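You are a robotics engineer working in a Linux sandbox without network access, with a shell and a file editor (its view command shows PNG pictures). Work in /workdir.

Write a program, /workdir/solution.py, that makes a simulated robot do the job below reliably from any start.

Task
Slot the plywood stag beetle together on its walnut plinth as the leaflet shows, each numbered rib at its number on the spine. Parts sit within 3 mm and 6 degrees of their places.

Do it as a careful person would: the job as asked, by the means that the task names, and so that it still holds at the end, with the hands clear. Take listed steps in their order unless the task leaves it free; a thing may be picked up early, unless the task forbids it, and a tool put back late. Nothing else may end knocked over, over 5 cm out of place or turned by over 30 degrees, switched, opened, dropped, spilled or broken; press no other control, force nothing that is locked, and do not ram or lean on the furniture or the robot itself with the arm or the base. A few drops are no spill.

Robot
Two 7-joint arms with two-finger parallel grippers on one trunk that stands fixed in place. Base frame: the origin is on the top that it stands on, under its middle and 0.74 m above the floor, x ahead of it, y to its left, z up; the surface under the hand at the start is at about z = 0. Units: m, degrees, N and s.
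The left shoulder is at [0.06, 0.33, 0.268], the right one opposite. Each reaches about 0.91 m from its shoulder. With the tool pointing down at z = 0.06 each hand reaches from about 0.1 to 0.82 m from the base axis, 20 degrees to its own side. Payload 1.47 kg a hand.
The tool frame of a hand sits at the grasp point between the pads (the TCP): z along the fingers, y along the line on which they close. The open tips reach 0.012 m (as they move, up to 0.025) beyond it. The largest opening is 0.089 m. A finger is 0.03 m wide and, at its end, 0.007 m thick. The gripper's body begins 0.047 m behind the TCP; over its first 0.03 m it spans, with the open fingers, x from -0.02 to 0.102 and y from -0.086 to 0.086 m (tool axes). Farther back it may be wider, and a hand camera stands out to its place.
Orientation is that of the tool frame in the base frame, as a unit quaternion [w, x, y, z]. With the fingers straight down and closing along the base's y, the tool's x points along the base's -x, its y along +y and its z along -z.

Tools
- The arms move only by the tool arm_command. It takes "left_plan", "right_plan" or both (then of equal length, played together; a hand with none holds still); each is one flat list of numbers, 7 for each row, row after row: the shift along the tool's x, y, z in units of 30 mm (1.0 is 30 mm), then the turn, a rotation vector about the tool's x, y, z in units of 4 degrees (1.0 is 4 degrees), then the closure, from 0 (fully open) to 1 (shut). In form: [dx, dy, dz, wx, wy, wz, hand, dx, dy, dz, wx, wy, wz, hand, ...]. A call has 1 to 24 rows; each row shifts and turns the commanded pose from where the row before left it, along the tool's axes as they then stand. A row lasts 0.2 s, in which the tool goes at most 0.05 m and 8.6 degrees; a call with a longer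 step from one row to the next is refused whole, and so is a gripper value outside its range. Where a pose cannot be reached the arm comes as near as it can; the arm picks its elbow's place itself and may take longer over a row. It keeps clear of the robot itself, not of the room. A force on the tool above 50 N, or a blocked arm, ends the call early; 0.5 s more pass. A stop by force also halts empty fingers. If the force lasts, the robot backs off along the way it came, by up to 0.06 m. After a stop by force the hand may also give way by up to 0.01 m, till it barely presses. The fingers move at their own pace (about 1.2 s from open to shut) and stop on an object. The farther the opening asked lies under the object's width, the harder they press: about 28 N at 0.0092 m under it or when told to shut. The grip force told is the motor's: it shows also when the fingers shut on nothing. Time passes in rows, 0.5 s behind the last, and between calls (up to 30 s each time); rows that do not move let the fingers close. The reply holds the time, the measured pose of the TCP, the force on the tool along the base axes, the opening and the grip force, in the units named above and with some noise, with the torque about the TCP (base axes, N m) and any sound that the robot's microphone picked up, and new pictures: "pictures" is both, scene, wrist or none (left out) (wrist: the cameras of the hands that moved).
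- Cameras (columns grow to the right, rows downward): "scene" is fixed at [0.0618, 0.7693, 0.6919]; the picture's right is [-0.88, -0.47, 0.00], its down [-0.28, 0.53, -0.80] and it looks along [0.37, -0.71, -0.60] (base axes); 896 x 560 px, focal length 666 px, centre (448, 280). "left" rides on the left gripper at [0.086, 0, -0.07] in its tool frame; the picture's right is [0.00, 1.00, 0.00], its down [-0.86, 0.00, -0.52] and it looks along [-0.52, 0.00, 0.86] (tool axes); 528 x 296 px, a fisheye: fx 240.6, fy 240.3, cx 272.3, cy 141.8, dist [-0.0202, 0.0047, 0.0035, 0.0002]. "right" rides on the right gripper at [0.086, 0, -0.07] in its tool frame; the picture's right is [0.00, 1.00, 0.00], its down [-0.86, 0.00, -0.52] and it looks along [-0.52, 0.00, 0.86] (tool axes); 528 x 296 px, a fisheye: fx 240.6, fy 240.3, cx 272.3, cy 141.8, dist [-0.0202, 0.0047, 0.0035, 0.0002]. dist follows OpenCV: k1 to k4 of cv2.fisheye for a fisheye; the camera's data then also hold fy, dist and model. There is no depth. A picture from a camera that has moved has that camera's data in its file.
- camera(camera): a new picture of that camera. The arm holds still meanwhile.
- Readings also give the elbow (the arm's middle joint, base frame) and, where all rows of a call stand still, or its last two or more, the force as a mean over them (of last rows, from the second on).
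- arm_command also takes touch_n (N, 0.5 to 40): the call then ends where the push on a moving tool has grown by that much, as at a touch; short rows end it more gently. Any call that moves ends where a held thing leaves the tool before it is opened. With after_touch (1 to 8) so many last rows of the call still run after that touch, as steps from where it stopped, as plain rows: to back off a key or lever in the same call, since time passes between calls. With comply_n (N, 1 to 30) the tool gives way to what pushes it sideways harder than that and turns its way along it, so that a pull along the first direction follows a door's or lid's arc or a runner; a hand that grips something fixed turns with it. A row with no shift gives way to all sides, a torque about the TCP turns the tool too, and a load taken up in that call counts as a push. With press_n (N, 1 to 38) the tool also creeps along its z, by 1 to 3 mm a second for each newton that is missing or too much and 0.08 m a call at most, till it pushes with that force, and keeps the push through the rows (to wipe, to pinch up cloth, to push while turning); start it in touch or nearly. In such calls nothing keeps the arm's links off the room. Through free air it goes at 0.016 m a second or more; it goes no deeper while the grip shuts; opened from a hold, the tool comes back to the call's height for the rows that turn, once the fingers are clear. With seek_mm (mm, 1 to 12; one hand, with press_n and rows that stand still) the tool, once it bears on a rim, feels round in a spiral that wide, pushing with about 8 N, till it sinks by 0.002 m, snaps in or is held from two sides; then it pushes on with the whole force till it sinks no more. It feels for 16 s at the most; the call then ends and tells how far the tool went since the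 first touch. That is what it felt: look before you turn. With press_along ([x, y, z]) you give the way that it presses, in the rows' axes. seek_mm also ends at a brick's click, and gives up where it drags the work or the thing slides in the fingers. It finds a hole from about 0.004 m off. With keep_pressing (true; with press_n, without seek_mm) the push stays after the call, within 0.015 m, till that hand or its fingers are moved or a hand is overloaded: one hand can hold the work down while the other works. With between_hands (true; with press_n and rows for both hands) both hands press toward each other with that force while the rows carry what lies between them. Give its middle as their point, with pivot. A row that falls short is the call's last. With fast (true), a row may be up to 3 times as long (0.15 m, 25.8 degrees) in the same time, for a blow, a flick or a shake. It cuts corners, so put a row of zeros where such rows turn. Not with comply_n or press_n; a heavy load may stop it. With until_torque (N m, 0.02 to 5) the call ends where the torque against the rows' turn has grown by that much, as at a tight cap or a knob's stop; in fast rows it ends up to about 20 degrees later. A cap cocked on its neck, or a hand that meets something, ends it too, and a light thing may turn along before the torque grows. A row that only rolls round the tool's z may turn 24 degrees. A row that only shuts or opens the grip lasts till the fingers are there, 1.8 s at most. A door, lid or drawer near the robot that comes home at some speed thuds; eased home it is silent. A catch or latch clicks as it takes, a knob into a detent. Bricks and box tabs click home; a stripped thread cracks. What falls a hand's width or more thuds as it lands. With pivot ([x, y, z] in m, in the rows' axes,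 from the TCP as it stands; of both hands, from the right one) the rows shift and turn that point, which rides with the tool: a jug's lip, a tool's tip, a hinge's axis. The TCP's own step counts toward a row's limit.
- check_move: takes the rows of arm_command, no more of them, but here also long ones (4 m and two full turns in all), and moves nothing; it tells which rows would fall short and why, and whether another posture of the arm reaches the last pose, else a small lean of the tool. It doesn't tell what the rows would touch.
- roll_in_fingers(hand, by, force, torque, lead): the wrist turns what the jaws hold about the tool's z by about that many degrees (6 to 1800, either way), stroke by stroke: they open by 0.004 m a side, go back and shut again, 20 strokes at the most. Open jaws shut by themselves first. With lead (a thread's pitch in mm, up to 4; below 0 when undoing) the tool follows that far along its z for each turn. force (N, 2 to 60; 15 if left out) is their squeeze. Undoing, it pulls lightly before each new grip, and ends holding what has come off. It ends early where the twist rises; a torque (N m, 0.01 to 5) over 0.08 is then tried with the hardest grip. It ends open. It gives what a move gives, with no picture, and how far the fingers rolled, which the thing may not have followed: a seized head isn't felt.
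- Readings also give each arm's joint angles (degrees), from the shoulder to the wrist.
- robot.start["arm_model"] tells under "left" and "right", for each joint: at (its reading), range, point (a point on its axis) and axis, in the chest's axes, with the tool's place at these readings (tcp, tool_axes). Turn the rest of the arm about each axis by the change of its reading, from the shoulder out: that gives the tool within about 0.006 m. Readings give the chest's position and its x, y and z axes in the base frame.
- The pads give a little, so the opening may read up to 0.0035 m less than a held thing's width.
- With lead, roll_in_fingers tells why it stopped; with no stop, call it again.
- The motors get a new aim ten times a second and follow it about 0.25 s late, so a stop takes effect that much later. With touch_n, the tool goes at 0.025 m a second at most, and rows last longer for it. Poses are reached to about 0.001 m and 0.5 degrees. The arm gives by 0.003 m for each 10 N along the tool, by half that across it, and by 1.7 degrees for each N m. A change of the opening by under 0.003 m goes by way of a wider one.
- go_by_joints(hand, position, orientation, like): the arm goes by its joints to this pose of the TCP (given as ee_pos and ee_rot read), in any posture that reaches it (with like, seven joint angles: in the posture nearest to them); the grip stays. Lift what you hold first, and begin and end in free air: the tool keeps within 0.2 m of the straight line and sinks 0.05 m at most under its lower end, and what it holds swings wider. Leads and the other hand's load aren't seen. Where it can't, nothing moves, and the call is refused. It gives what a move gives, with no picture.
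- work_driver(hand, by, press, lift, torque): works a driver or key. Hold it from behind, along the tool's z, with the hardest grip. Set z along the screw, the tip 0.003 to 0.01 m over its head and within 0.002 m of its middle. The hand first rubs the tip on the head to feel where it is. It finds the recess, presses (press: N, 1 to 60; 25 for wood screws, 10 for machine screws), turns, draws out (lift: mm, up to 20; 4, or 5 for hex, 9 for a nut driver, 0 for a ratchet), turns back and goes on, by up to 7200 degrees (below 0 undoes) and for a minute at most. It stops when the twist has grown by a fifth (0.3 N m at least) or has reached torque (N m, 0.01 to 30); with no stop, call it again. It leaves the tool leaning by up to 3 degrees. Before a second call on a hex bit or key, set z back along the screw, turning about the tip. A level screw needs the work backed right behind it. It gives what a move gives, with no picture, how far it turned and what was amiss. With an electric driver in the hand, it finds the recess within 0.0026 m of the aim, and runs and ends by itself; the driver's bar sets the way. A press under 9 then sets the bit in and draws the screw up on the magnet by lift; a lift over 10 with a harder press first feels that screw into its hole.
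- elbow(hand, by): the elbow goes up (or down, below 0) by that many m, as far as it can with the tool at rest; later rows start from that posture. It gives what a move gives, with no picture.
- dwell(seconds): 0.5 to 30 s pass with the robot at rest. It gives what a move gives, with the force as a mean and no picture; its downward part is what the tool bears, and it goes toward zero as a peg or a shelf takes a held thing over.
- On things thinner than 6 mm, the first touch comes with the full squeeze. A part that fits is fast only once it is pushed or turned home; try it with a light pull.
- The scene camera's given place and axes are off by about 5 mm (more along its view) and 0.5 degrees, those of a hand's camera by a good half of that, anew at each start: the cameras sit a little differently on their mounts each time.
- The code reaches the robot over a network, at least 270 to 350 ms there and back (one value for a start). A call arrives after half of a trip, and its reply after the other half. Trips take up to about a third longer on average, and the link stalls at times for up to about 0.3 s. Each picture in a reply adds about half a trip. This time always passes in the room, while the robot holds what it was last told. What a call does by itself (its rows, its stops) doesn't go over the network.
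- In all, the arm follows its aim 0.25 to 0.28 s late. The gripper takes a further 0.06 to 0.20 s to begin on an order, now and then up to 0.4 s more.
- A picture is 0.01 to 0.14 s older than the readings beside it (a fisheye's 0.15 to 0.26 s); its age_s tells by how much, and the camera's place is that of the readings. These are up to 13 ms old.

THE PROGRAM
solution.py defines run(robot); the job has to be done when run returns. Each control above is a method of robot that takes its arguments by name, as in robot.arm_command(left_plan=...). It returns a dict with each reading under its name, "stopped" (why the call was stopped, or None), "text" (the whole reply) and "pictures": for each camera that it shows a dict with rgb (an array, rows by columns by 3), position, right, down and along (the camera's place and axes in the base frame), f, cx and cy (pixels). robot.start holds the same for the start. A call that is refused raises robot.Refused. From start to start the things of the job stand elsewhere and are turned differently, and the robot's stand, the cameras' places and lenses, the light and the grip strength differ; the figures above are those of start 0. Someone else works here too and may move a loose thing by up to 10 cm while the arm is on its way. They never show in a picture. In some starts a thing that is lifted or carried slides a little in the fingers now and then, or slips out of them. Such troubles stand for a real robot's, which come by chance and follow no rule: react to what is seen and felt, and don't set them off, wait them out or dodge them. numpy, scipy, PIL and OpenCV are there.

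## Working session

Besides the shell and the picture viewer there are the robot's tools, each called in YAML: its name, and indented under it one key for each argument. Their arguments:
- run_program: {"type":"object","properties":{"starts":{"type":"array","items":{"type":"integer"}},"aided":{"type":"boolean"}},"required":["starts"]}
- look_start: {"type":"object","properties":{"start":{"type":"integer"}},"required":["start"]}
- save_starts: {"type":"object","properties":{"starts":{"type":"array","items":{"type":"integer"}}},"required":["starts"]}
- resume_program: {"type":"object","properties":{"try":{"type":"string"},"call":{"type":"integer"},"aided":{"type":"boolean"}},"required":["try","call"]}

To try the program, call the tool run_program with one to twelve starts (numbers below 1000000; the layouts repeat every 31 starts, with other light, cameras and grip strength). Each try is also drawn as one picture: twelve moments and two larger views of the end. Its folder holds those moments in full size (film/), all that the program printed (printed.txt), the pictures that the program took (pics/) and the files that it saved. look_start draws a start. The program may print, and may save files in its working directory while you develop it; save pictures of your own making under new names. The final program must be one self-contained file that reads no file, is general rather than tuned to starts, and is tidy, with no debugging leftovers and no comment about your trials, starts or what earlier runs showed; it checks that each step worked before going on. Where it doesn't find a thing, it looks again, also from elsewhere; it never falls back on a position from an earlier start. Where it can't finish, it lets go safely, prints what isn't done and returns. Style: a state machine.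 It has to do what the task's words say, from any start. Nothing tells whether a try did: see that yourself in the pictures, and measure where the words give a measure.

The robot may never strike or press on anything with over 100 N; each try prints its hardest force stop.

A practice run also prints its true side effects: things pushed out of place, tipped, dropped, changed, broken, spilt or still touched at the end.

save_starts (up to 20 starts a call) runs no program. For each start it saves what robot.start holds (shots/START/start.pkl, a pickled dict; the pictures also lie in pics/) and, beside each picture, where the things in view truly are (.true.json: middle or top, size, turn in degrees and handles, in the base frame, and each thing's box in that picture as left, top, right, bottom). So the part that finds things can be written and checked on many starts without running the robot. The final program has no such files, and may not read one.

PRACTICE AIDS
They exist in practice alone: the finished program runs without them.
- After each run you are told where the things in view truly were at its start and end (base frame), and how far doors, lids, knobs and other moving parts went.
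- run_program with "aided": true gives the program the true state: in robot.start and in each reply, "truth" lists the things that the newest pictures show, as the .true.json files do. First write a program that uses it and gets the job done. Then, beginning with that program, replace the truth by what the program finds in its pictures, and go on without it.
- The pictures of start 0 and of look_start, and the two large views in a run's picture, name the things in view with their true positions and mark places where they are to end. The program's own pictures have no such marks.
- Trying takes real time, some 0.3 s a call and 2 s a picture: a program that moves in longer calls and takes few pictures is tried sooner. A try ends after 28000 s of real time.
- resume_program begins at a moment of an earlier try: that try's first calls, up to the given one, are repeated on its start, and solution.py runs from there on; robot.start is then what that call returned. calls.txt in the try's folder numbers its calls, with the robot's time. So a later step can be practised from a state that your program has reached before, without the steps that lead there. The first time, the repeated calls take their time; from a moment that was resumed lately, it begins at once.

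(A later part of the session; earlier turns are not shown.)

```bash
cd /workdir && cat src/h_scout.py src/i_plan.py
```

```text
# ---------------------------------------------------------------- looking around

ROUGHLY = (5, 5, 2, 0, 0, 3)   # uncertainties: mm along and degrees about a thing's axes
SLID = (3, 3, 0, 0, 0, 1)
RESTING = (5, 5, 0, 0, 0, 10)
MOUNTED = (3.5, 3, 3.5, 0.3, 0.3, 0.3)
IN_SLOT = (0.5, 0.3, 0.2, 2, 0.3, 0.3)
AS_GRIPPED = (0.4, 0.2, 0.4, 0.3, 0.7, 0.3)
IN_FINGERS = (2, 0.2, 2, 0.5, 3, 0.5)
SLIPPED = (2.5, 0.2, 2.5, 0.5, 5, 0.5)
IN_MODEL = (0.6, 0.6, 0.3, 0.8, 0.4, 0.3)
ANYHOW = (1.5, 1.5, 3, 2, 2, 2)
ASKEW = (2, 2, 3, 5, 5, 3)
# where the left hand looks for an overview, as x, y, azimuth, elevation; the right hand mirrors it
LOOKOUTS = (230, 110, 140, 85), (490, 170, 180, 98), (530, 440, 180, 98), (300, 520, 180, 98), (130, 600, 250, 90)


def sights(distances, azimuths, elevations, slack=(0, 20, -20, 40, -40)):
    """Ways of looking, (cost, distance, azimuth, elevation); earlier distances and elevations are preferred."""
    return [(near + low + abs(off) / 25, distance, azimuth + off, elevation)
            for near, distance in enumerate(distances) for low, elevation in enumerate(elevations)
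            for azimuth in azimuths for off in slack]


class Scout:
    """Finds the things on the table."""

    def __init__(self, kit, arms):
        self.kit, self.arms = kit, arms
        self.views, self.rounds, self.calibrated = [], 0, False

    def survey(self):
        self.overview()
        self.find_furniture()
        if not self.calibrated:
            self.calibrate(self.views + self.circle_plinth(12))
            self.calibrated = True
        for part in reversed(self.kit.parts):
            if part.local is None and not any(self.find_seated(part, seat) for seat in part.haunts):
                self.find_loose(part)

    def forget(self, thing):
        if isinstance(thing, Part):
            thing.parent, thing.local, thing.done = None, None, False

    def fit(self, views, thing, uncertainty, reaches=(6, 2)):
        """Fits a thing, with what it carries, from where it is believed to be."""
        return Fit(views, self.kit.things(), self.kit.stack(thing), {thing: uncertainty}).run(reaches)

    def confirm(self, views, thing):
        """Makes sure that a thing on the table has stayed where it was, and refines its pose."""
        fit = self.fit(views, thing, SLID)
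        if fit.denies(thing, 0.62):
            fit.undo()
            raise Lost(thing)

    def find_in_fingers(self, views, part, trust):
        """Fits a held part anew, where the views speak for that by more than the trust in its believed pose."""
        believed, middle = part.local, shift(*apply(part.local, part.middle))
        unmoved = self.fit(views, part, AS_GRIPPED, (2,))
        unmoved.undo()
        best = self.fit(views, part, IN_FINGERS, (6, 3, 2))
        if best.denies(part, 0.8) and not part.glossy:
            slides = [shift(*-drop * part.parent.pose[2, :3] * (1, 0, 1)) @ middle @ turn(y=angle) @ inverse(middle) @ believed
                      for drop in (2, 7, 12, 17) for angle in (0, 8, -8, 17, -17)]
            self.settle(views, part, slides, SLIPPED)
            slid = self.fit(views, part, IN_FINGERS, (2, 2))
            best = slid if slid.beats(best, 0.4) else best
        best.place(best.value)
        if not best.beats(unmoved, trust):
            part.local = believed

    def sits_well(self, views, part):
        """Whether a part shows just where its seat should hold it."""
        believed = part.pose @ shift(*part.middle)
        fit = Fit(views, self.kit.things(), [part], {part: ANYHOW}).run((8, 3, 2))
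        distance, angle = separation(believed, part.pose @ shift(*part.middle))
        fit.undo()
        if fit.denies(part, 0.4):
            raise Lost(part)
        return distance < 2.7 and angle < 5.5

    def watch(self, stance, part):
        """The other hand's picture, if it can take one, of a held part and of the place where it is to go."""
        arm = stance.arm
        keep_clear = arm.balls([arm.joints, stance.joints])
        target = (apply(stance.pose, part.middle) + part.centre) / 2
        azimuths = heading(stance.pose) + np.array([90, -90])
        try:
            return [arm.other.look(target, sights((190, 240, 300), azimuths, (25, 38, 50), range(-60, 61, 15)), keep_clear)]
        except NoWay:
            print("  no watcher", part.name)
            return []

    def overview(self):
        """New pictures of the whole table, from other places than the last time."""
        nearer, aside = 40 - 40 * cos(137 * self.rounds), 70 * sin(137 * self.rounds)
        self.views = [arm.look((x - nearer, y * arm.side + aside, 0),
                               sights([430], [azimuth * arm.side], [elevation, elevation - 10]))
                      for arm in self.arms for x, y, azimuth, elevation in LOOKOUTS]
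        self.rounds += 1

    def look(self, target, ways):
        """A picture by the arm for which the target lies better."""
        first, second = sorted(self.arms, key=lambda arm: abs(math.dist(target[:2], arm.linkage.shoulder[:2]) - 380))
        try:
            return first.look(target, ways)
        except NoWay:
            return second.look(target, ways)

    def settle(self, views, thing, poses, uncertainty, reaches=(6, 2)):
        """Fits a thing, with what it carries, from each pose on its carrier. Leaves it at the best fit."""
        fits = []
        for pose in poses:
            thing.local = pose
            fits.append(self.fit(views, thing, uncertainty, reaches))
        best = max(fits, key=Fit.evidence)
        best.place(best.value)
        return best

    def find_slab(self, slab, kind):
        """Finds a rack or the plinth in the overview."""
        if slab.known:
            with suppress(Lost):
                return self.confirm(self.views, slab)
        before, fits = slab.local, []
        for pose in Chart(self.views, []).rectangles(kind, slab, 2):
            view = min(self.views, key=lambda v: np.linalg.norm(v.project(pose[:3, 3]) - v.centre + (0, 40)))
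            fits.append(self.settle([view], slab, [pose @ turn(z=angle) for angle in (0, 90, 180, 270)], ROUGHLY))
        best = max(fits, key=Fit.support, default=None)
        if best is None or best.support() < 0.5:
            slab.local = before
            raise Trouble(f"the {slab.name} is not to be seen")
        best.place(best.value)
        slab.local[2, 3] = 0

    def find_furniture(self):
        kit = self.kit
        for slab, kind in ((kit.plinth, is_walnut), (kit.racks[0], is_ply), (kit.racks[1], is_ply)):
            self.find_slab(slab, kind)
        self.calibrate(self.views)
        if not kit.leaflet.known:
            feet = Chart(self.views, kit.things()).leaflet_foot()
            if not feet or self.settle(self.views, kit.leaflet, feet, (6, 15, 0, 0, 0, 2), (14, 4, 2)).support() < 0.35:
                kit.leaflet.local = None
                raise Trouble("the leaflet is not to be seen")
            kit.extinguisher.local = shift(y=kit.leaflet.pose[1, 3])

    def calibrate(self, views):
        """Fits where the cameras sit on the hands together with the plinth and the racks."""
        slabs = [self.kit.plinth, *self.kit.racks]
        free = {**dict.fromkeys(slabs, SLID), **{arm.camera: MOUNTED for arm in self.arms if not self.calibrated}}
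        return Fit(views, self.kit.things(), slabs, free).run((8, 3, 2))

    def circle_plinth(self, height):
        """Close pictures of the plinth by both hands, from several sides."""
        views, centre = [], apply(self.kit.plinth.pose, (0, 0, height))
        for arm in self.arms[::-1]:
            bearing = math.degrees(math.atan2(*(centre - arm.linkage.shoulder)[1::-1]))
            for side, elevations in ((100, (55, 65)), (180, (85, 95)), (-100, (55, 65))):
                try:
                    views.append(arm.look(centre, sights((220, 270), [bearing + side], elevations)))
                except NoWay:
                    continue
        return views

    def guess(self, chart, part, spot, tries):
        """How a loose part seems to rest at a spot: (certainty, pose)."""
        covered, poses = partial(chart.covered, part), []
        for rest in part.rests:
            turned = [max((shift(*spot) @ turn(z=angle) @ shift(x=along * part.high[0]) @ rest for along in (0, 0.5)),
                          key=covered) for angle in range(0, 360, 15)]
            poses += sorted(turned, key=covered)[-tries:]
        support, pose = self.settle(chart.views, part, poses, RESTING, (7, 3, 2)).support(), part.pose
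        self.forget(part)
        return support * math.sqrt(covered(pose)), pose

    def close_views(self, part, pose):
        """Pictures, from two sides close by if that can be done, of where a part may be."""
        views = []
        try:
            for side, elevations in ((0, (50, 65, 80)), (90, (70, 85, 100))):
                azimuths = heading(pose) + side + np.array([90, -90])
                views.append(self.look(apply(pose, part.middle), sights((200, 260, 330), azimuths, elevations)))
        except NoWay:
            views += self.views
        return views

    def find_seated(self, part, seat):
        """Looks for a part in a seat, where it may also sit askew or too high."""
        views = self.close_views(part, seat.pose)
        part.sit(seat)
        with suppress(Lost):
            if self.sits_well(views, part) and self.fit(views, part, IN_SLOT, (3, 2)).support(part) > 0.5:
                return True
        raised = [shift(z=share * seat.stroke) @ seat.place for share in (0, 0.25, 0.5, 0.75, 1)]
        part.done = False
        if self.settle(views, part, raised, ASKEW, (8, 3, 2)).support(part) < 0.6:
            self.forget(part)
        return part.known

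    def find_loose(self, part):
        """Finds a part on the table in the overview, and makes sure of it from close by."""
        chart = Chart(self.views, self.kit.things())
        guesses = [self.guess(chart, part, spot, 4) for spot in chart.spots(part, 12)]
        for _, rough in sorted(guesses, key=lambda guess: -guess[0])[:4]:
            chart = Chart(self.close_views(part, rough), self.kit.things())
            for spot in chart.spots(part, 12):
                if math.dist(spot, apply(rough, part.middle)[:2]) < 40:
                    certainty, pose = self.guess(chart, part, spot, 24)
                    if certainty > (0.45 if part.glossy else 0.72):
                        part.attach(None, pose)
                        return
        raise Trouble(f"the {part.name} is not to be seen")


# ---------------------------------------------------------------- choosing hands and grasps

LIFTS = (60, 0), (38, 4)   # how far over a part the hand pauses to look at it, and the cost of that
DETOUR = 15   # the cost of a change of grasp


class Stance(namedtuple("Stance", "cost arm grasp pose gap joints back seat taker", defaults=[None] * 8)):
    """An arm at a part that has this pose: the hand's opening, the posture, and the shift by which it draws back.

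    When the arm gives the part up there, a seat takes it or the other arm in the taker's stance.
    """

    @property
    def tool(self):
        return self.pose @ self.grasp.tool

    def plus(self, cost):
        return self._replace(cost=self.cost + cost)

    def __bool__(self):
        return bool(self.cost < np.inf)

    def __lt__(self, other):
        return self.cost < other.cost


NO_STANCE = Stance(np.inf)


def both_ways(grasps):
    """Each grasp with the camera on either side, the best first; better where the camera overlooks the part."""
    tools = [(grasp, grasp.tool @ turn(z=flip)) for grasp in grasps for flip in (0, 180)]
    return sorted((grasp._replace(tool=tool, cost=grasp.cost + 0.7 * (tool[0, 3] * tool[0, 0] > 10))
                   for grasp, tool in tools), key=lambda grasp: grasp.cost)


def opening(grasp, spare):
    return min(grasp.width + spare, 88)


def fit_together(giving, taking):
    """Whether two hands can have these grasps at once, and come and go along their fingers."""
    if giving.tool[:3, 2] @ taking.tool[:3, 2] > 0.55:
        return False
    points = apply(giving.tool, hand_points(opening(giving, 10)))
    points = np.vstack([points + distance * way for distance in (0, 15, 30)
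                        for way in (taking.tool[:3, 2], -giving.tool[:3, 2])])
    return hand_distance(taking.tool, opening(taking, 10), points) > 2.5


def meeting_poses(arm, giving, taking):
    """Poses of a part in the air, at which each of the two hands comes from about its own side."""
    backs = -giving.tool[:3, 2], -taking.tool[:3, 2]
    up, left = unit(backs[0] + backs[1]), unit(backs[0] - backs[1]) * arm.side
    level = np.eye(4)
    level[:3, :3] = np.cross(left, up), left, up
    return [shift(340, 0, 260) @ turn(z=yaw) @ turn(x=roll) @ turn(y=pitch) @ level
            for yaw in (0, 30, -30) for roll in (0, 25, -25) for pitch in (0, -35)]


class Planner:
    """Finds stances. An "onward" function tells the best way for an arm to be rid of a part in a grasp."""

    def __init__(self, kit, arms):
        self.kit, self.arms = kit, arms
        self.failures = []   # stances that did not work

    def doubt(self, arm, tool):
        return sum(6 for failed in self.failures if failed.arm is arm and max(separation(failed.tool, tool)) < 8)

    def tightness(self, part, tool, gap):
        """The cost of the hand's nearness to other things. A part that is held already may make do with less room."""
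        clearance = hand_clearance(tool, gap, self.kit.resting(part))
        return 4 / max(clearance, 0.3) if clearance > (-1.5 if part.held else 0.5) else np.inf

    def stance(self, arm, part, grasp, pose, spares, back):
        """The best way for an arm to have this grasp on a part at this pose, or at one that looks the same.

        spares are the amounts by which the hand may be opened wider there, the most welcome first.
        """
        best = NO_STANCE
        for twin in (pose @ symmetry for symmetry in part.turns):
            tool, cost, gap = twin @ grasp.tool, np.inf, 0
            for rank, wider in enumerate(opening(grasp, spare) for spare in spares):
                if tool[2, 2] < 0.1 and rank + 0.6 < min(cost, best.cost):
                    cost, gap = min((cost, gap), (rank + self.tightness(part, tool, wider) + self.doubt(arm, tool), wider))
            if cost < best.cost:
                joints, awkward = arm.posture(tool, back)
                best = min(best, Stance(cost + awkward, arm, grasp, twin, gap, joints, back))
        return best

    def pick(self, part, pose, onward):
        """The best stance in which to take a part from this pose, the cost of going on included."""
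        best = NO_STANCE
        for (lift, cost), grasp, arm in itertools.product(LIFTS, both_ways(part.grasps), self.arms):
            if cost + grasp.cost + 2 < best.cost:
                stance = self.stance(arm, part, grasp, pose, (14, 10, 6), shift(z=lift)).plus(cost + grasp.cost)
                if stance < best:
                    best = min(best, stance.plus(onward(arm, part, grasp).cost))
        return best

    def to_seat(self, seats, arm, part, grasp):
        """Into the best of these seats, each given with the cost of getting from there to the goal."""
        best = NO_STANCE
        for cost, seat in seats:
            if cost < best.cost:
                stance = self.stance(arm, part, grasp, seat.pose, (7, 5), shift(z=seat.stroke + 15))
                best = min(best, stance.plus(cost)._replace(seat=seat))
        return best

    def to_other_hand(self, takings, arm, part, giving):
        """To the other arm, in the best of its grasps, each given with the cost of going on from it."""
        best = NO_STANCE
        for (cost, taking), symmetry in itertools.product(takings[arm.other], part.turns):
            twin = taking._replace(tool=symmetry @ taking.tool)
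            if cost + 5 < best.cost and fit_together(giving, twin):
                for pose in meeting_poses(arm, giving, twin):
                    giver, taker = self.in_the_air(arm, giving, pose), self.in_the_air(arm.other, twin, pose)
                    if giver and taker:
                        best = min(best, giver.plus(taker.cost + cost)._replace(taker=taker))
        return best

    def in_the_air(self, arm, grasp, pose):
        tool = pose @ grasp.tool
        back = shift(*-90 * tool[:3, 2])
        joints, awkward = arm.posture(tool, back)
        return Stance(awkward + self.doubt(arm, tool), arm, grasp, pose, opening(grasp, 10), joints, back)

    def stands(self, part, earlier):
        """The vacant stands, each with the cost of getting from it to the goal once the earlier parts are in."""
        vacant, onward = [seat for seat in part.stands if self.kit.vacant(part, seat)], partial(self.to_seat, [(0, part.goal)])
        with self.kit.imagining(earlier):
            costs = [DETOUR + self.pick(part, seat.pose, onward).cost for seat in vacant]
        return sorted(zip(costs, vacant), key=lambda stand: stand[0])

    def onwards(self, part, earlier):
        """Ever more roundabout onward functions. With earlier parts still to be placed, none leads to the goal."""
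        seats = [] if earlier else [(0, part.goal)]
        yield partial(self.to_seat, seats)
        seats = seats + self.stands(part, earlier)
        yield partial(self.to_seat, seats)
        takings = {arm: sorted(((DETOUR + grasp.cost + self.to_seat(seats, arm, part, grasp).cost, grasp)
                                for grasp in both_ways(part.grasps)), key=lambda taking: taking[0])
                   for arm in self.arms}
        yield partial(self.to_other_hand, takings)

    def first_good(self, part, earlier, plan):
        """The best of what plan makes of the onward functions, trying no more of them than is worth while."""
        best = NO_STANCE
        for number, onward in enumerate(self.onwards(part, earlier), 1):
            best = min(best, plan(onward))
            if best.cost < 8 + number * DETOUR:
                break
        return best

    def take(self, part, earlier):
        return self.first_good(part, earlier, partial(self.pick, part, part.pose))

    def give(self, part, grasp, earlier):
        return self.first_good(part, earlier, lambda onward: onward(part.parent, part, grasp))

    def shut_in(self, part, count):
        """Whether a part could hardly be moved any more once so many of the earlier parts are in their places."""
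        earlier = self.kit.earlier(part)
        with self.kit.imagining(earlier[:count]):
            stance = self.take(part, earlier[count:])
            return not stance or hand_clearance(stance.tool, stance.gap, earlier[:count]) < 1.5

    def to_table(self, part, grasp):
        """Onto a free spot of the table."""
        plinth = self.kit.plinth
        spots = [shift(x, y) for x in (250, 350, 450) for y in range(-500, 501, 100)]
        seats = [(0, Seat(plinth, inverse(plinth.pose) @ spot, 20)) for spot in spots if self.kit.room_for(part, spot)]
        return self.to_seat(seats, part.parent, part, grasp)

    def within_reach(self, part):
        """Whether a hand can get at a part's goal when its turn comes."""
        with self.kit.imagining(self.kit.earlier(part)):
            return any(self.to_seat([(0, part.goal)], arm, part, grasp)
                       for grasp in both_ways(part.grasps) for arm in self.arms)

    def plinth_shift(self):
        """A small shift of the plinth along itself, if some goal is within reach only that way."""
        plinth, before = self.kit.plinth, self.kit.plinth.local
        ways = [distance * before[:2, 0] for distance in (0, 43, -43)]
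        for way in ways:
            plinth.local = shift(*way) @ before
            fine = all(map(self.within_reach, self.kit.todo()[1:]))
            plinth.local = before
            if fine and (not way.any() or self.kit.room_for(plinth, shift(*way) @ before)):
                return way
        return ways[0]
```

```bash
cd /workdir && cat src/j_job.py; cat dev/b7.py; cat dev/b8.sh; cat dev/rec.py; cat dev/e40.py
```

```text
# ---------------------------------------------------------------- the job

PATIENCE = 9   # troubles put up with on the way from one seated part to the next


class Job:
    """The state machine: each state does one step, checks it, and returns the next state.

    survey > choose > approach > grip > carry > (hand_over > carry) > align > insert > (draw_plinth) > release >
    verify > choose ... > review > finish. A Trouble leads through recover to survey, choose or carry, or at
    last to give_up.
    """

    def __init__(self, robot):
        self.kit = Kit()
        self.arms = left, right = Arm(robot, self.kit, "left"), Arm(robot, self.kit, "right")
        left.other, right.other = right, left
        self.scout, self.planner = Scout(self.kit, self.arms), Planner(self.kit, self.arms)
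        self.early = []   # parts to be set aside before the model shuts them in
        self.part = self.stance = self.grasp = None
        self.surveyed, self.troubles = False, Counter()

    def run(self):
        state = self.survey
        while state:
            try:
                state = state()
            except Trouble as trouble:
                state = self.recover(trouble)

    @property
    def stage(self):
        return len(self.kit.todo())

    @property
    def holding(self):
        return self.part is not None and self.part.held

    def resume(self):
        return self.carry if self.holding else self.choose

    def recover(self, trouble):
        print("Trouble:", trouble)
        if isinstance(trouble, Lost):
            self.scout.forget(trouble.thing)
        elif self.stance:
            self.planner.failures += [self.stance] * (3 if isinstance(trouble, NoWay) else 1)
        self.surveyed &= not isinstance(trouble, Surprise)
        self.stance = None
        self.troubles[self.stage] += 1
        if self.troubles[self.stage] > PATIENCE:
            return self.give_up
        return self.resume if self.surveyed else self.survey

    # ---- fetching a part

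    def survey(self):
        self.scout.survey()
        self.surveyed = True
        self.early = [part for count, part in enumerate(self.kit.todo())
                      if count and not part.held and self.planner.shut_in(part, count)]
        return self.resume

    def choose(self):
        if not self.kit.todo():
            return self.review
        for self.part in (*self.early, self.kit.todo()[0]):
            earlier = self.kit.earlier(self.part)
            self.stance = self.planner.take(self.part, earlier)
            if self.stance and (not earlier or self.stance.cost < 2.5 * DETOUR or self.planner.shut_in(self.part, 1)):
                return self.approach
        raise Surprise(f"the {self.part.name} is out of reach")

    def approach(self):
        part, stance = self.part, self.stance
        part.attach(part.parent, stance.pose)
        stance.arm.set_gap(stance.gap)
        stance.arm.hover(stance)
        views = [stance.arm.picture()]
        self.scout.confirm(views, part.root)
        if part.parent and self.scout.fit(views, part, IN_SLOT, (3, 2)).denies(part, 0.35):
            raise Lost(part)
        return self.grip if max(separation(part.pose, stance.pose)) < 5 else self.choose

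    def grip(self):
        arm = self.stance.arm
        goal = self.part.goal
        half_in = self.part.parent is goal.base and separation(self.part.local, goal.place)[0] < goal.snug + 3
        self.close_on_part(self.stance)
        if half_in:
            self.stance = self.stance._replace(seat=goal)
            return self.insert
        arm.move((shift(z=14) @ arm.aim, 4), (self.stance.back @ arm.aim, 15))
        return self.carry

    def close_on_part(self, stance):
        arm, part, grasp = stance.arm, self.part, stance.grasp
        tool = part.pose @ grasp.tool
        legs = [(shift(*share * stance.back[:3, 3]) @ tool, pace) for share, pace in ((0.7, 10), (0.15, 5), (0, 2.5))]
        arrived = arm.move(*legs, touch_n=4)
        if arrived:
            arm.set_gap(0)
        if not arrived or abs(arm.gap - grasp.width) > 2.5:
            arm.set_gap(stance.gap)
            arm.move((stance.back @ tool, 8))
            raise Trouble(f"the {part.name} was not gripped")
        along, _, deep = (inverse(arm.pose) @ tool)[:3, 3]
        part.parent, part.local, self.grasp = arm, shift(along, 0, deep) @ inverse(grasp.tool), grasp

    # ---- putting it in

    def carry(self):
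        self.stance = self.planner.give(self.part, self.grasp, self.kit.earlier(self.part))
        if not self.stance:
            raise Trouble(f"the {self.part.name} cannot be put anywhere")
        if self.stance.taker:
            return self.hand_over
        self.stance.arm.hover(self.stance)
        return self.align

    def has_slid(self, views):
        """Finds the part in the fingers. Tells whether the grasp has changed so much that a new plan is due."""
        self.scout.find_in_fingers(views, self.part, 0.1 if self.troubles[self.stage] else 0.35)
        tool = inverse(self.part.local)
        slid = max(separation(tool, self.grasp.tool)) > 3.5
        if slid:
            self.grasp = self.grasp._replace(tool=tool)
        return slid

    def hand_over(self):
        giver, taker = self.stance, self.stance.taker
        giver.arm.go(giver.tool, giver.joints)
        if self.has_slid(self.scout.watch(giver, self.part) + [giver.arm.picture()]):
            return self.carry
        taker.arm.set_gap(taker.gap)
        taker.arm.hover(taker, priority=False)
        self.close_on_part(taker)
        giver.arm.set_gap(giver.gap)
        giver.arm.move((giver.back @ giver.arm.aim, 6))
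        return self.carry

    def align(self):
        stance, base = self.stance, self.stance.seat.base
        views = self.scout.watch(stance, self.part) + [stance.arm.picture()]
        self.scout.confirm(views, base.root)
        if base.parent:
            self.scout.fit(views, base, IN_MODEL, (3, 2))
        return self.carry if self.has_slid(views) else self.insert

    def insert(self):
        part, arm, seat = self.part, self.stance.arm, self.stance.seat
        twins = (seat.pose @ symmetry for symmetry in part.turns)
        tool = min(twins, key=lambda twin: separation(twin, self.stance.pose)[1]) @ inverse(part.local)
        part.haunts = [seat, *part.haunts[:1]]
        over = shift(z=min(seat.stroke + 3, (arm.aim - tool)[2, 3])) @ tool
        if not (arm.move((over, 3), touch_n=3) and arm.lower(tool, seat)):
            arm.move((shift(z=seat.stroke + 15) @ arm.aim, 4))
            raise Trouble(f"the {part.name} does not go in")
        return self.draw_plinth if seat is self.kit.arches[1].goal else self.release

    def draw_plinth(self):
        """Where the robot's own body bars a later goal, draws the plinth away a little by its middle arch."""
        arm, way = self.stance.arm, self.planner.plinth_shift()
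        if way.any():
            start = arm.aim
            arm.other.make_way(arm.balls(arm.joints))
            arm.move((shift(*way) @ start, 2), touch_n=20)
            self.kit.plinth.local = shift(*(arm.pose - start)[:2, 3]) @ self.kit.plinth.local
        return self.release

    def release(self):
        arm = self.stance.arm
        self.part.sit(self.stance.seat)
        arm.let_go(self.stance.gap)
        if self.part in self.early:
            self.early.remove(self.part)
        return self.verify

    def verify(self):
        views = [arm.picture() for arm in self.arms]
        self.scout.confirm(views, self.part.root)
        if not self.scout.sits_well(views, self.part):
            raise Lost(self.part, "does not sit well")
        return self.choose

    # ---- ending

    def review(self):
        views = self.scout.circle_plinth(70)
        self.scout.confirm(views, self.kit.plinth)
        for part in self.kit.parts:
            part.done = self.scout.sits_well(views, part)
        return self.finish

    def give_up(self):
        """Sets down what a hand still holds, on a free spot if the hand can get to one."""
        with suppress(Trouble):
            if self.holding:
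                arm, stance = self.part.parent, self.planner.to_table(self.part, self.grasp)
                with suppress(NoWay):
                    if stance:
                        arm.hover(stance)
                arm.move((shift(z=-arm.aim[2, 3]) @ arm.aim, 3), touch_n=2)
                self.part.attach(None, self.part.pose)
                arm.let_go(opening(self.grasp, 10))
        return self.finish

    def finish(self):
        for arm in self.arms:
            with suppress(Trouble):
                arm.go(arm.parking(45, 300))
        left = ", ".join(part.name for part in self.kit.todo())
        print(f"Not done: {left}" if left else "The beetle is complete.")


def run(robot):
    Job(robot).run()
__name__='x'
exec(open('/workdir/dev/t9.py').read())
STARTS=(63,65,66,67,70,74)
def cases(s): return pickle.load(open(f'/workdir/runs/023_start{s}/cases.pkl','rb'))
def where(c,kit):
    p=next(p for p in kit.parts if p.name==c['name'])
    return 1000*np.array(c['truth']['centre']) if c['truth'] else apply(c['last'],p.middle)*(1,1,0)+(0,0,20)
def guess(sc,chart,p,spot,verbose=False):
    H=Hull(chart,p,spot); out=[]
    for resting,unc in ((True,RESTING2),(False,ASKEW))[:1 if p.glossy else 2]:
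        P=H.poses(resting,6); p.parent=None
        f=sc.settle(chart.views,p,[q for _,q in P],unc,(5,2,2)); T=p.pose
        m=H.rate(H.rating,T[None,:3,:3],apply(T,p.middle)[None],0.7)[0]
        out.append((f.evidence(),f.support(),m,T,P[0][0]))
    sc.forget(p); return out
RESTING2=(2,2,0,0,0,5)
def tilt(T): return np.degrees(np.arccos(np.clip(T[2,2],-1,1)))
export OMP_NUM_THREADS=1 OPENBLAS_NUM_THREADS=1; cd /workdir
(python dev/b8.py /tmp/a.pkl 63 65 66 > /tmp/a.txt 2>&1 & python dev/b8.py /tmp/b.pkl 67 70 74 > /tmp/b.txt 2>&1; wait); cat /tmp/a.txt /tmp/b.txt
python - <<'F'
exec(open('/workdir/dev/off.py').read())
R={**pickle.load(open('/tmp/a.pkl','rb')),**pickle.load(open('/tmp/b.pkl','rb'))}; pickle.dump({k:v[0] for k,v in R.items()},open('dev/drops.pkl','wb'))
sheet([v[1] for v in R.values()],7,'v',['%d %s'%k for k in R])
F


# ---- dev only: recorder
import pickle, time, traceback
np.set_printoptions(suppress=True, precision=2, linewidth=200)
VIEWS = []
_view_init = View.__init__
def _rec_init(self, arm, picture, hands):
    _view_init(self, arm, picture, hands)
    k = arm.kit
    state = {t.name: (getattr(t.parent, 'name', None), t.local) for t in (k.plinth, *k.racks, k.leaflet, *k.parts)}
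    VIEWS.append(dict(picture={n: picture[n] for n in ('rgb', 'f', 'fy', 'cx', 'cy', 'dist')}, hand=arm.name, hands=hands, tag=TAG[0], state=state,
                      cams={a.name: a.camera.local for a in (arm, arm.other)}, truth=LAST[0].get('truth'), call=CALLS[0]))
View.__init__ = _rec_init
TAG = ['']; LAST = [None]; CALLS = [0]; LOG = open('log.txt', 'w')
_call = Arm.call
def _rec_call(self, control, **a):
    try:
        r = _call(self, control, **a)
    except self.robot.Refused as e:
        print('   REFUSED', control, e, a, file=LOG, flush=True); raise
    LAST[0] = r; CALLS[0] += 1
    extra = [l for l in r['text'].split('\n') if not l.startswith(('left_', 'right_', 'chest', 'time', 'left joints', 'right joints', 'picture'))]
    opts = {k: v for k, v in a.items() if k in ('touch_n', 'press_n', 'seek_mm', 'comply_n', 'pictures')}
    print('   #%d t=%.0f %s %s %s at' % (CALLS[0], r['time'], self.name[0], 'go' if control[0] == 'g' else 'r%d' % (len(a.get(self.name + '_plan', [])) // 7), opts or ''),
          self.pose[:3, 3].round(1), 'err', ((self.pose - self.aim)[:3, 3] if control[0] != 'g' else self.pose[:3, 3] - 1000 * np.array(a['position'])).round(1),
          'F', self.force.round(1), *(['rot', rotation_vector(self.pose @ inverse(AIM[0])).round(2)] if 'touch_n' in a and AIM else []), 'gap %.1f' % self.gap, self.joints.round() if control[0] == 'g' else '', *extra, file=LOG, flush=True)
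    return r
Arm.call = _rec_call
AIM = []
_lower = Arm.lower
def _rec_lower(self, target, *a):
    AIM.append(target)
    try: return _lower(self, target, *a)
    finally: AIM.clear()
Arm.lower = _rec_lower
def dump():
    pickle.dump(VIEWS, open('views.pkl', 'wb'))
_fit_run = Fit.run
def _rec_run(self, *a, **k):
    _fit_run(self, *a, **k)
    if not QUIET[0]:
        moved = ['%s %s' % (getattr(b, 'name', 'cam'), (np.r_[apply(inverse(o) @ b.local, b.middle) - b.middle, rotation_vector(inverse(o) @ b.local)]).round(1)) for b, o in self.origins.items()]
        print('     fit v%d' % (len(VIEWS) - 1), '%.2f' % self.support(), '|', *moved, '|', *['%s %d/%d' % (t.name, m.sum(), len(m)) for t, m in self.agreement.items() if t in self.origins], file=LOG, flush=True)
    return self
Fit.run = _rec_run
QUIET = [0]
_settle = Scout.settle
def _rec_settle(self, views, thing, *a, **k):
    QUIET[0] = 1
    try: f = _settle(self, views, thing, *a, **k)
    finally: QUIET[0] = 0
    if len(views) < 3 or f.evidence() > 0:
        print('     settle v%d' % (len(VIEWS) - 1), thing.name, len(views), '%.2f %.0f' % (f.support(), f.evidence()), thing.pose[:3, 3].round(1), rotation_vector(thing.pose).round(), file=LOG, flush=True)
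    return f
Scout.settle = _rec_settle
def _traced(name):
    f = getattr(Job, name)
    def g(self, *a, **k):
        TAG[0] = '%s %s' % (name, self.part.name if self.part else '')
        print('==', TAG[0], file=LOG, flush=True)
        return f(self, *a, **k)
    g.__name__ = name
    setattr(Job, name, g)
for _n in ('survey', 'pick', 'carry', 'insert', 'choose', 'verify', 'recover', 'align', 'release', 'search', 'hand_over', 'finish', 'approach', 'grip', 'review', 'give_up', 'draw_plinth'):
    if hasattr(Job, _n): _traced(_n)
_run = run
def run(robot):
    try: _run(robot)
    finally: dump()

# dev: drops parts on purpose and takes pictures of them
def run(robot):
    job=Job(robot); kit=job.kit; rng=np.random.default_rng(int(1e4*abs(robot.start['left_ee_pos'][0]+robot.start['right_ee_pos'][1])))
    cases=[]
    try:
        sc=job.scout; sc.overview(); sc.find_furniture(); sc.calibrate(sc.views+sc.circle_plinth(12)); sc.calibrated=True
        for p in (*kit.eyes,kit.neck):
            with suppress(Trouble): sc.find_loose(p)
        P={p.name:p for p in kit.parts}
        names=[rng.choice(['left wing rail','right wing rail']),rng.choice(['wide','medium','narrow'])+' leg arch','rib %d'%rng.integers(1,7),
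               rng.choice(['feeler','rib 7','rib 8','feeler']),'head',rng.choice(['title plate','spine','title plate']),'neck']
        rng.shuffle(names)
        for n in names:
          try:
            p=P[n]
            if not p.known: continue
            job.part=p; st=job.stance=job.planner.pick(p,p.pose,lambda *a:Stance(0))
            if not st: continue
            job.approach(); job.close_on_part(st); a=st.arm
            h=rng.choice([35,60,60,90,130]); far=0 if h<60 else rng.choice([0,15,40,120,200] if h>60 else [0,15,30])
            way=unit((kit.plinth.pose-a.aim)[:2,3])*far
            a.move((shift(z=14)@a.aim,4),(shift(z=h)@a.aim,15),(shift(*way,h)@a.aim@turn(z=far and rng.uniform(-25,25)),20))
            last=p.pose; sc.forget(p); a.set_gap(st.grasp.width+5); a.move((shift(z=50)@a.aim,10))
            k=len(VIEWS); sc.overview()
            key={'ra':'wing rail','ri':'rib','he':'head','ti':'plate','sp':'spine','ne':'neck','fe':'feeler'}.get('ra' if 'rail' in n else n[:2],n)
            T=[t for v in VIEWS[k:] for t in (v['truth']['things'] if isinstance(v['truth'],dict) else v['truth'] or []) if key in t['name']
               and all(np.linalg.norm(1000*np.array(t['centre'])-o.centre)>6 for o in kit.parts if o.known)
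               and all(c['truth'] is None or np.linalg.norm(np.subtract(t['centre'],c['truth']['centre']))>.003 for c in cases)]
            t=T[0] if T else None; c=1000*np.array(t['centre']) if t else apply(last,p.middle)*(1,1,0)+(0,0,20)
            cases.append(dict(name=n,first=k,last=last,truth=t,hand=a.name)); print(n,h,far,apply(last,p.middle).round(),t and (t['centre'],t['yaw'],t['tilt']))
            az=rng.uniform(0,360); c=c+rng.normal(0,8,3)*(1,1,0)
            for d in (0,120,240):
                with suppress(NoWay): sc.look(c,sights((220,280,340),[az+d],(58,70,82)))
            cases[-1]['end']=len(VIEWS)
          except Trouble as e: print('trouble',n,e)
    finally:
        dump(); pickle.dump(cases,open('cases.pkl','wb'))
```

```bash
cd /workdir; grep -H -i "left the fingers" runs/0[0-2]*_start*/printed.txt | grep -v 023_ | head -40
```

```text
runs/021_start33/printed.txt:Trouble: the left wing rail has left the fingers
runs/021_start41/printed.txt:Trouble: the wide leg arch has left the fingers
runs/021_start44/printed.txt:Trouble: the left wing rail has left the fingers
```

```bash
cd /workdir && cat dev/b8.py dev/t9.py dev/off.py; ls dev | tr '\n' ' '; ls -t dev | head -3
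```

```text
exec(open('/workdir/dev/b7.py').read())
res={}
for s in map(int,sys.argv[2:]):
    C=cases(s); found={}
    for c in C:
        job,kit,V=setup_run('023',s,c['first']); sc=job.scout; N={p.name:p for p in kit.parts}; p=N[c['name']]
        kit.extinguisher.local=shift(y=kit.leaflet.local[1,3])
        for n,T in found.items(): N[n].attach(None,T)
        t0=time.time(); ch=Chart(V[c['first']:c['first']+10],kit.things()); last=apply(c['last'],p.middle)[:2]
        like=(np.abs(GRID[...,1]-kit.leaflet.pose[1,3])<600)*(GRID[...,0]>-50)*(0.3+0.7*np.exp(-(np.linalg.norm(GRID-last,axis=-1)/150)**2))
        S=ch.spots(p,like,6); w=where(c,kit); d=[int(math.dist(x,w[:2])) for x in S]; t1=time.time()
        spot=S[int(np.argmin(d))] if d and min(d)<(45 if c['truth'] else 120) else w[:2]
        ch=Chart(V[c['first']+10:c['end']],kit.things()); out=guess(sc,ch,p,spot)
        k=int(out[-1][0]>out[0][0]+8); T=out[k][3]; found[c['name']]=T
        ctr=apply(T,p.middle); e=np.linalg.norm(ctr-w)
        print(s,'%-15s'%p.name,'%-28s'%d,' | '.join('%4.0f %.2f %.2f'%o[:3] for o in out),'RF'[k],'err %.1f tilt %.0f/%d'%(e,tilt(T),c['truth']['tilt']) if c['truth'] else 'z %.0f tilt %.0f'%(ctr[2],tilt(T)),'%.0f+%.0fs'%(t1-t0,time.time()-t1),flush=True)
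        p.attach(None,T); res[s,p.name]=(T,overlay(V[c['end']-1],[p],kit.things(),2,(225,195)))
pickle.dump(res,open(sys.argv[1],'wb'))
exec(open('/workdir/dev/off.py').read())
LAY=pickle.load(open('dev/lay31.pkl','rb'))
def setup(s):
    job=Job(Obj(start=pickle.load(open(f'shots/{s}/start.pkl','rb')))); kit=job.kit
    for t in (kit.plinth,*kit.racks,kit.leaflet,kit.neck,*kit.eyes): t.local=LAY[s][t.name]
    if kit.leaflet.local is None: kit.leaflet.local=shift(530 if kit.racks[0].local[0,3]>340 else 481,np.mean([r.local[1,3] for r in kit.racks]))
    kit.extinguisher.local=shift(y=kit.leaflet.local[1,3])
    for e,x in zip(kit.eyes,(50,95)):
        if e.local is None: e.parent,e.local=kit.racks[1],shift(x,5,11)
    return job,kit
def setup_run(run,s,v):
    """job with the state believed at view v of a run"""
    job=Job(Obj(start=pickle.load(open(f'shots/{s%31}/start.pkl','rb')))); kit=job.kit
    V=views_of(run,s,True)[0]; restore(kit,V[v])
    for p in kit.parts: p.done=p.parent is p.goal.base
    return job,kit,V
"""offline helpers: loads src/*.py into one namespace"""
import glob,sys,pickle,time
sys.path.insert(0,'/workdir/dev'); sys.path.insert(0,'/workdir')
for f in sorted(glob.glob('/workdir/src/*.py')): exec(compile(open(f).read(),f,'exec'))
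from PIL import Image
np.set_printoptions(suppress=True,precision=2,linewidth=200)
def sheet(ims,cols,name,labels=None):
    h=max(i.shape[0] for i in ims);w=max(i.shape[1] for i in ims)
    rows=-(-len(ims)//cols);o=np.zeros((h*rows,w*cols,3),np.uint8)
    for k,i in enumerate(ims):
        i=np.ascontiguousarray(np.clip(i,0,255).astype(np.uint8))
        if i.ndim==2: i=np.dstack([i]*3)
        if labels: cv2.putText(i,str(labels[k]),(4,14),0,0.5,(0,255,255),1)
        o[k//cols*h:k//cols*h+i.shape[0],k%cols*w:k%cols*w+i.shape[1]]=i
    Image.fromarray(o).save('/workdir/pics/'+name+'.png')
class Obj:
    known=True; middle=np.zeros(3)
    def __init__(s,**k): s.__dict__.update(k)
def read_pose(r,h):
    q=r[h+'_ee_rot'];T=np.eye(4);T[:3,:3]=Rotation.from_quat([*q[1:],q[0]]).as_matrix();T[:3,3]=np.array(r[h+'_ee_pos'])*1000;return T
CAM0={'left':Obj(local=CAMERA_MOUNT@shift(-2.5,-0.55,2.7)@turn(-0.12,0.09,0.06)),'right':Obj(local=CAMERA_MOUNT@shift(-1.22,0.65,-6.7)@turn(0.13,-0.12,-0.26))}
def mkview(p,cams=CAM0):
    h=p['hand'];r=p['read'];T=read_pose(r,h)
    T[:3,:3]=Rotation.from_matrix(np.array([p['right'],p['down'],p['along']]).T@CAMERA_MOUNT[:3,:3].T).as_matrix()
    v=View(Obj(pose=T,camera=cams[h],side=h),p,[(read_pose(r,s),r[s+'_grip_width']*1000) for s in('left','right')]); v.read=r; v.tag=p.get('tag'); return v
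def load(run): return pickle.load(open(glob.glob(f'/workdir/runs/{run}*/shots.pkl')[0],'rb'))
def overlay(v,watched,things,scale=3,crop=None,gam=0.7):
    im=cv2.resize(255*(v.image/255)**gam,None,fx=scale,fy=scale,interpolation=cv2.INTER_CUBIC).clip(0,255).astype(np.uint8)
    P=[]
    for t in watched:
        e=Edges(v,t,things,2); P+=list(v.project(apply(t.pose,t.points)))
        for p,s in zip(e.pixels,e.scores):
            k=s.argmax();c=(0,255,0) if s[k]>0.5 and abs(k-4)<=1 else (0,120,255) if s[k]>0.5 else (255,0,255)
            cv2.circle(im,tuple(int(x) for x in np.round(((p+0.5)*scale-0.5)*16)),20,c,-1,cv2.LINE_AA,4)
    if crop:
        c=(np.min(P,0)+np.max(P,0))/2*scale; x=int(np.clip(c[0]-crop[0]/2,0,im.shape[1]-crop[0]));y=int(np.clip(c[1]-crop[1]/2,0,im.shape[0]-crop[1]))
        im=im[y:y+crop[1],x:x+crop[0]]
    return im
def rendered(v,things):
    px=np.stack(np.meshgrid(np.arange(528.),np.arange(296.)),-1); return np.nan_to_num(v.render(px,things)[1])
def vec(T): return np.r_[T[:3,3],rotation_vector(T)]
def views_of(run,start,calibrated=False):
    V=pickle.load(open(f'/workdir/runs/{run}_start{start}/views.pkl','rb')); cams={h:Camera(1) for h in('left','right')}; out=[]
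    for d in V:
        v=View(Obj(pose=d['hands'][0][0],camera=cams[d['hand']],name=d['hand']),d['picture'],d['hands']); v.tag=d['tag']; v.rec=d; out.append(v)
    if calibrated:
        for h in cams: cams[h].local=shift(*V[-1]['cams'][h][:3,3])@turn(*rotation_vector(V[-1]['cams'][h]))
    return out,cams
def restore(kit,v):
    """the kit as believed when the view was taken"""
    N={t.name:t for t in (kit.plinth,*kit.racks,kit.leaflet,*kit.parts)}
    o='left' if v.arm.name=='right' else 'right'
    N[v.arm.name]=v.arm; N[o]=Obj(pose=v.hands[1][0],name=o)
    for n,(p,l) in v.rec['state'].items(): N[n].parent=N.get(p); N[n].local=l
    return N
b1.py b2.py b3.py b4.py b5.py b6.py b7.py b8.py b8.sh cal1.py cal2.py drops.pkl e1.py e10.py e11.py e2.py e20.py e3.py e30.py e4.py e40.py e5.py e6.py e7.py e8.py e9.py ed.py lay012.pkl lay31.pkl mklay.py off.py parts1.py pre_lie.py pre_way.py rec.py show.py sim.py sims.sh t1.py t10.py t11.py t12.py t13.py t14.py t15.py t16.py t17.py t18.py t19.py t2.py t20.py t21.py t22.py t23.py t24.py t25.py t26.py t3.py t4.py t5.py t6.py t7.py t8.py t9.py taps.py taps2.py taps3.py taps4.py v.py xbase.py z.py drops.pkl
b8.sh
b8.py
```

```bash
cd /workdir && for s in 33 41 44; do echo "--- $s"; cat runs/021_start$s/printed.txt | grep -v "no watcher" | head -8; grep -n -m1 -B7 -A1 "== recover" runs/021_start$s/log.txt | cut -c1-260; done
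```

```text
--- 33
Trouble: the left wing rail has left the fingers
Trouble: the head does not go in
The beetle is complete.
565-   #334 t=812 l go  at [416.8 -86.6 123.1] err [ 0.9 -0.3 -0.6] F [ 0.1 -0.7  0.6] gap 20.0 [ 50.  22.  -1. 107.   0.  52. -34.]
566-   #335 t=813 l r1 {'pictures': 'wrist'} at [415.9 -86.5 124. ] err [ 0.  -0.2  0.3] F [-0.1  0.1  0. ] gap 20.0 
567-     fit v85 0.88 | rack of the spine [-0.6 -0.1  0.   0.   0.   0. ] | rack of the spine 86/88
568-     fit v85 0.97 | left wing rail [-0.1  0.   0.  -0.2  0.   0. ] | left wing rail 60/60
569-== grip left wing rail
570-   #336 t=818 l r13 {'touch_n': 4} at [415.  -84.9  63.7] err [-0.8  0.8  0. ] F [0.  0.  0.3] gap 20.0 
571-   #337 t=819 l r1  at [415.3 -85.3  64. ] err [-0.5  0.4  0.3] F [ 0.1  0.  -0. ] gap 6.0 
572:== recover left wing rail
573-== survey left wing rail
--- 41
Trouble: the wide leg arch has left the fingers
Trouble: the right arm was stopped: stopped (right hand): the force on the tool passed its limit at 50 N (the readings are from after the stop); the commanded pose is now the measured one
Trouble: the right arm was stopped: stopped (right hand): the force on the tool passed its limit at 50 N (the readings are from after the stop); the commanded pose is now the measured one
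Trouble: the wide leg arch is not to be seen
Trouble: the right arm was stopped: stopped (right hand): the force on the tool passed its limit at 50 N (the readings are from after the stop); the commanded pose is now the measured one
Trouble: the right arm was stopped: stopped (right hand): the force on the tool passed its limit at 50 N (the readings are from after the stop); the commanded pose is now the measured one
Trouble: the right arm was stopped: stopped (right hand): the force on the tool passed its limit at 50 N (the readings are from after the stop); the commanded pose is now the measured one
Trouble: the right arm was stopped: stopped (right hand): the force on the tool passed its limit at 50 N (the readings are from after the stop); the commanded pose is now the measured one
74-     fit v18 0.93 | rack of the ribs [ 0.3 -0.2  0.   0.   0.   0.1] | rack of the ribs 83/83
75-     fit v18 0.98 | wide leg arch [-0.   0.  -0.  -0.2  0.  -0.1] | wide leg arch 94/94
76-== grip wide leg arch
77-   #49 t=148 l r13 {'touch_n': 4} at [477.7 464.5  68.1] err [0.6 0.3 0.4] F [0.1 0.  0.4] gap 19.5 
78-   #50 t=150 l r1  at [477.4 464.4  67.8] err [0.3 0.2 0.1] F [-0.2 -0.   0.2] gap 6.0 
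79-   #51 t=152 l r8  at [476.7 465.1 128.5] err [-0.4  0.9  0.8] F [-0.3 -0.1 -0.4] gap 6.0 
80-== carry wide leg arch
81:== recover wide leg arch
82-== survey wide leg arch
--- 44
Trouble: the left wing rail has left the fingers
Trouble: the title plate does not go in
The beetle is complete.
577-   #345 t=853 r r21 {'touch_n': 6} at [ 418.8 -381.3  124. ] err [0.8 0.8 0.3] F [ 0.4  0.7 -0.1] gap 20.4 
578-   #346 t=854 r r1 {'pictures': 'wrist'} at [ 418.9 -381.2  124.2] err [0.9 0.9 0.5] F [ 0.2 -0.   0.1] gap 20.4 
579-     fit v85 0.92 | rack of the spine [-0.2  0.   0.   0.   0.   0. ] | rack of the spine 150/151
580-     fit v85 0.84 | left wing rail [-0.   0.   0.  -0.4  0.   0.1] | left wing rail 52/60
581-== grip left wing rail
582-   #347 t=858 r r13 {'touch_n': 4} at [ 417.9 -381.9   63.2] err [-0.4 -0.  -0.5] F [-0.6 -0.8  1.2] gap 20.4 
583-   #348 t=860 r r1  at [ 418.  -381.9   63.5] err [-0.3 -0.  -0.2] F [0.3 0.1 0.3] gap 6.0 
584:== recover left wing rail
585-== survey left wing rail
```

```bash
cd /workdir && for s in 31 37 38 42 45 46 47 51 61; do echo "--- $s"; cat runs/021_start$s/printed.txt | grep -v "no watcher" | head -12; done
```

```text
--- 31
The beetle is complete.
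--- 37
Trouble: the neck is not to be seen
Trouble: the neck is not to be seen
Trouble: the neck is not to be seen
Trouble: the neck is not to be seen
Trouble: the neck is not to be seen
Trouble: the neck is not to be seen
Trouble: the neck is not to be seen
Trouble: the right arm was stopped: stopped (right hand): the force on the tool passed its limit at 50 N (the readings are from after the stop); the commanded pose is now the measured one
Trouble: the plinth is not where it was
The beetle is complete.
--- 38
Trouble: the wide leg arch does not go in
Trouble: the plinth is not where it was
Trouble: the title plate is out of reach
Trouble: the title plate is out of reach
Trouble: the title plate is out of reach
Trouble: the title plate is out of reach
Trouble: the title plate is out of reach
Trouble: the title plate is out of reach
Trouble: the title plate is out of reach
Trouble: the title plate is out of reach
Trouble: the title plate is out of reach
Trouble: the title plate is out of reach
--- 42
Trouble: the rib 8 does not go in
Trouble: the rib 8 does not go in
Trouble: the rib 8 does not go in
Trouble: the rib 8 does not go in
Trouble: the rib 8 does not go in
Trouble: the rib 8 does not go in
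Trouble: the rib 8 does not go in
Trouble: the rib 8 does not go in
Trouble: the rib 8 does not go in
Trouble: the rib 8 does not go in
Not done: rib 8, neck, left wing rail, right wing rail, head, left eye, right eye, title plate, feeler
--- 45
Trouble: the neck is not to be seen
Trouble: the narrow leg arch does not go in
The beetle is complete.
--- 46
The beetle is complete.
--- 47
Trouble: the right eye was not gripped
Trouble: the right eye is not where it was
Trouble: the right eye was not gripped
Trouble: the right eye was not gripped
Trouble: the right eye was not gripped
The beetle is complete.
--- 51
Trouble: the right arm was stopped: stopped (right hand): the force on the tool passed its limit at 50 N (the readings are from after the stop); the commanded pose is now the measured one
Trouble: the neck is out of reach
Trouble: the neck is out of reach
Trouble: the neck is out of reach
Trouble: the neck is out of reach
Trouble: the neck is out of reach
Trouble: the neck is out of reach
Trouble: the neck is out of reach
Trouble: the neck is out of reach
Trouble: the neck is out of reach
Trouble: the neck is out of reach
Not done: neck, left wing rail, right wing rail, head, left eye, right eye, title plate, feeler
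--- 61
The beetle is complete.
```

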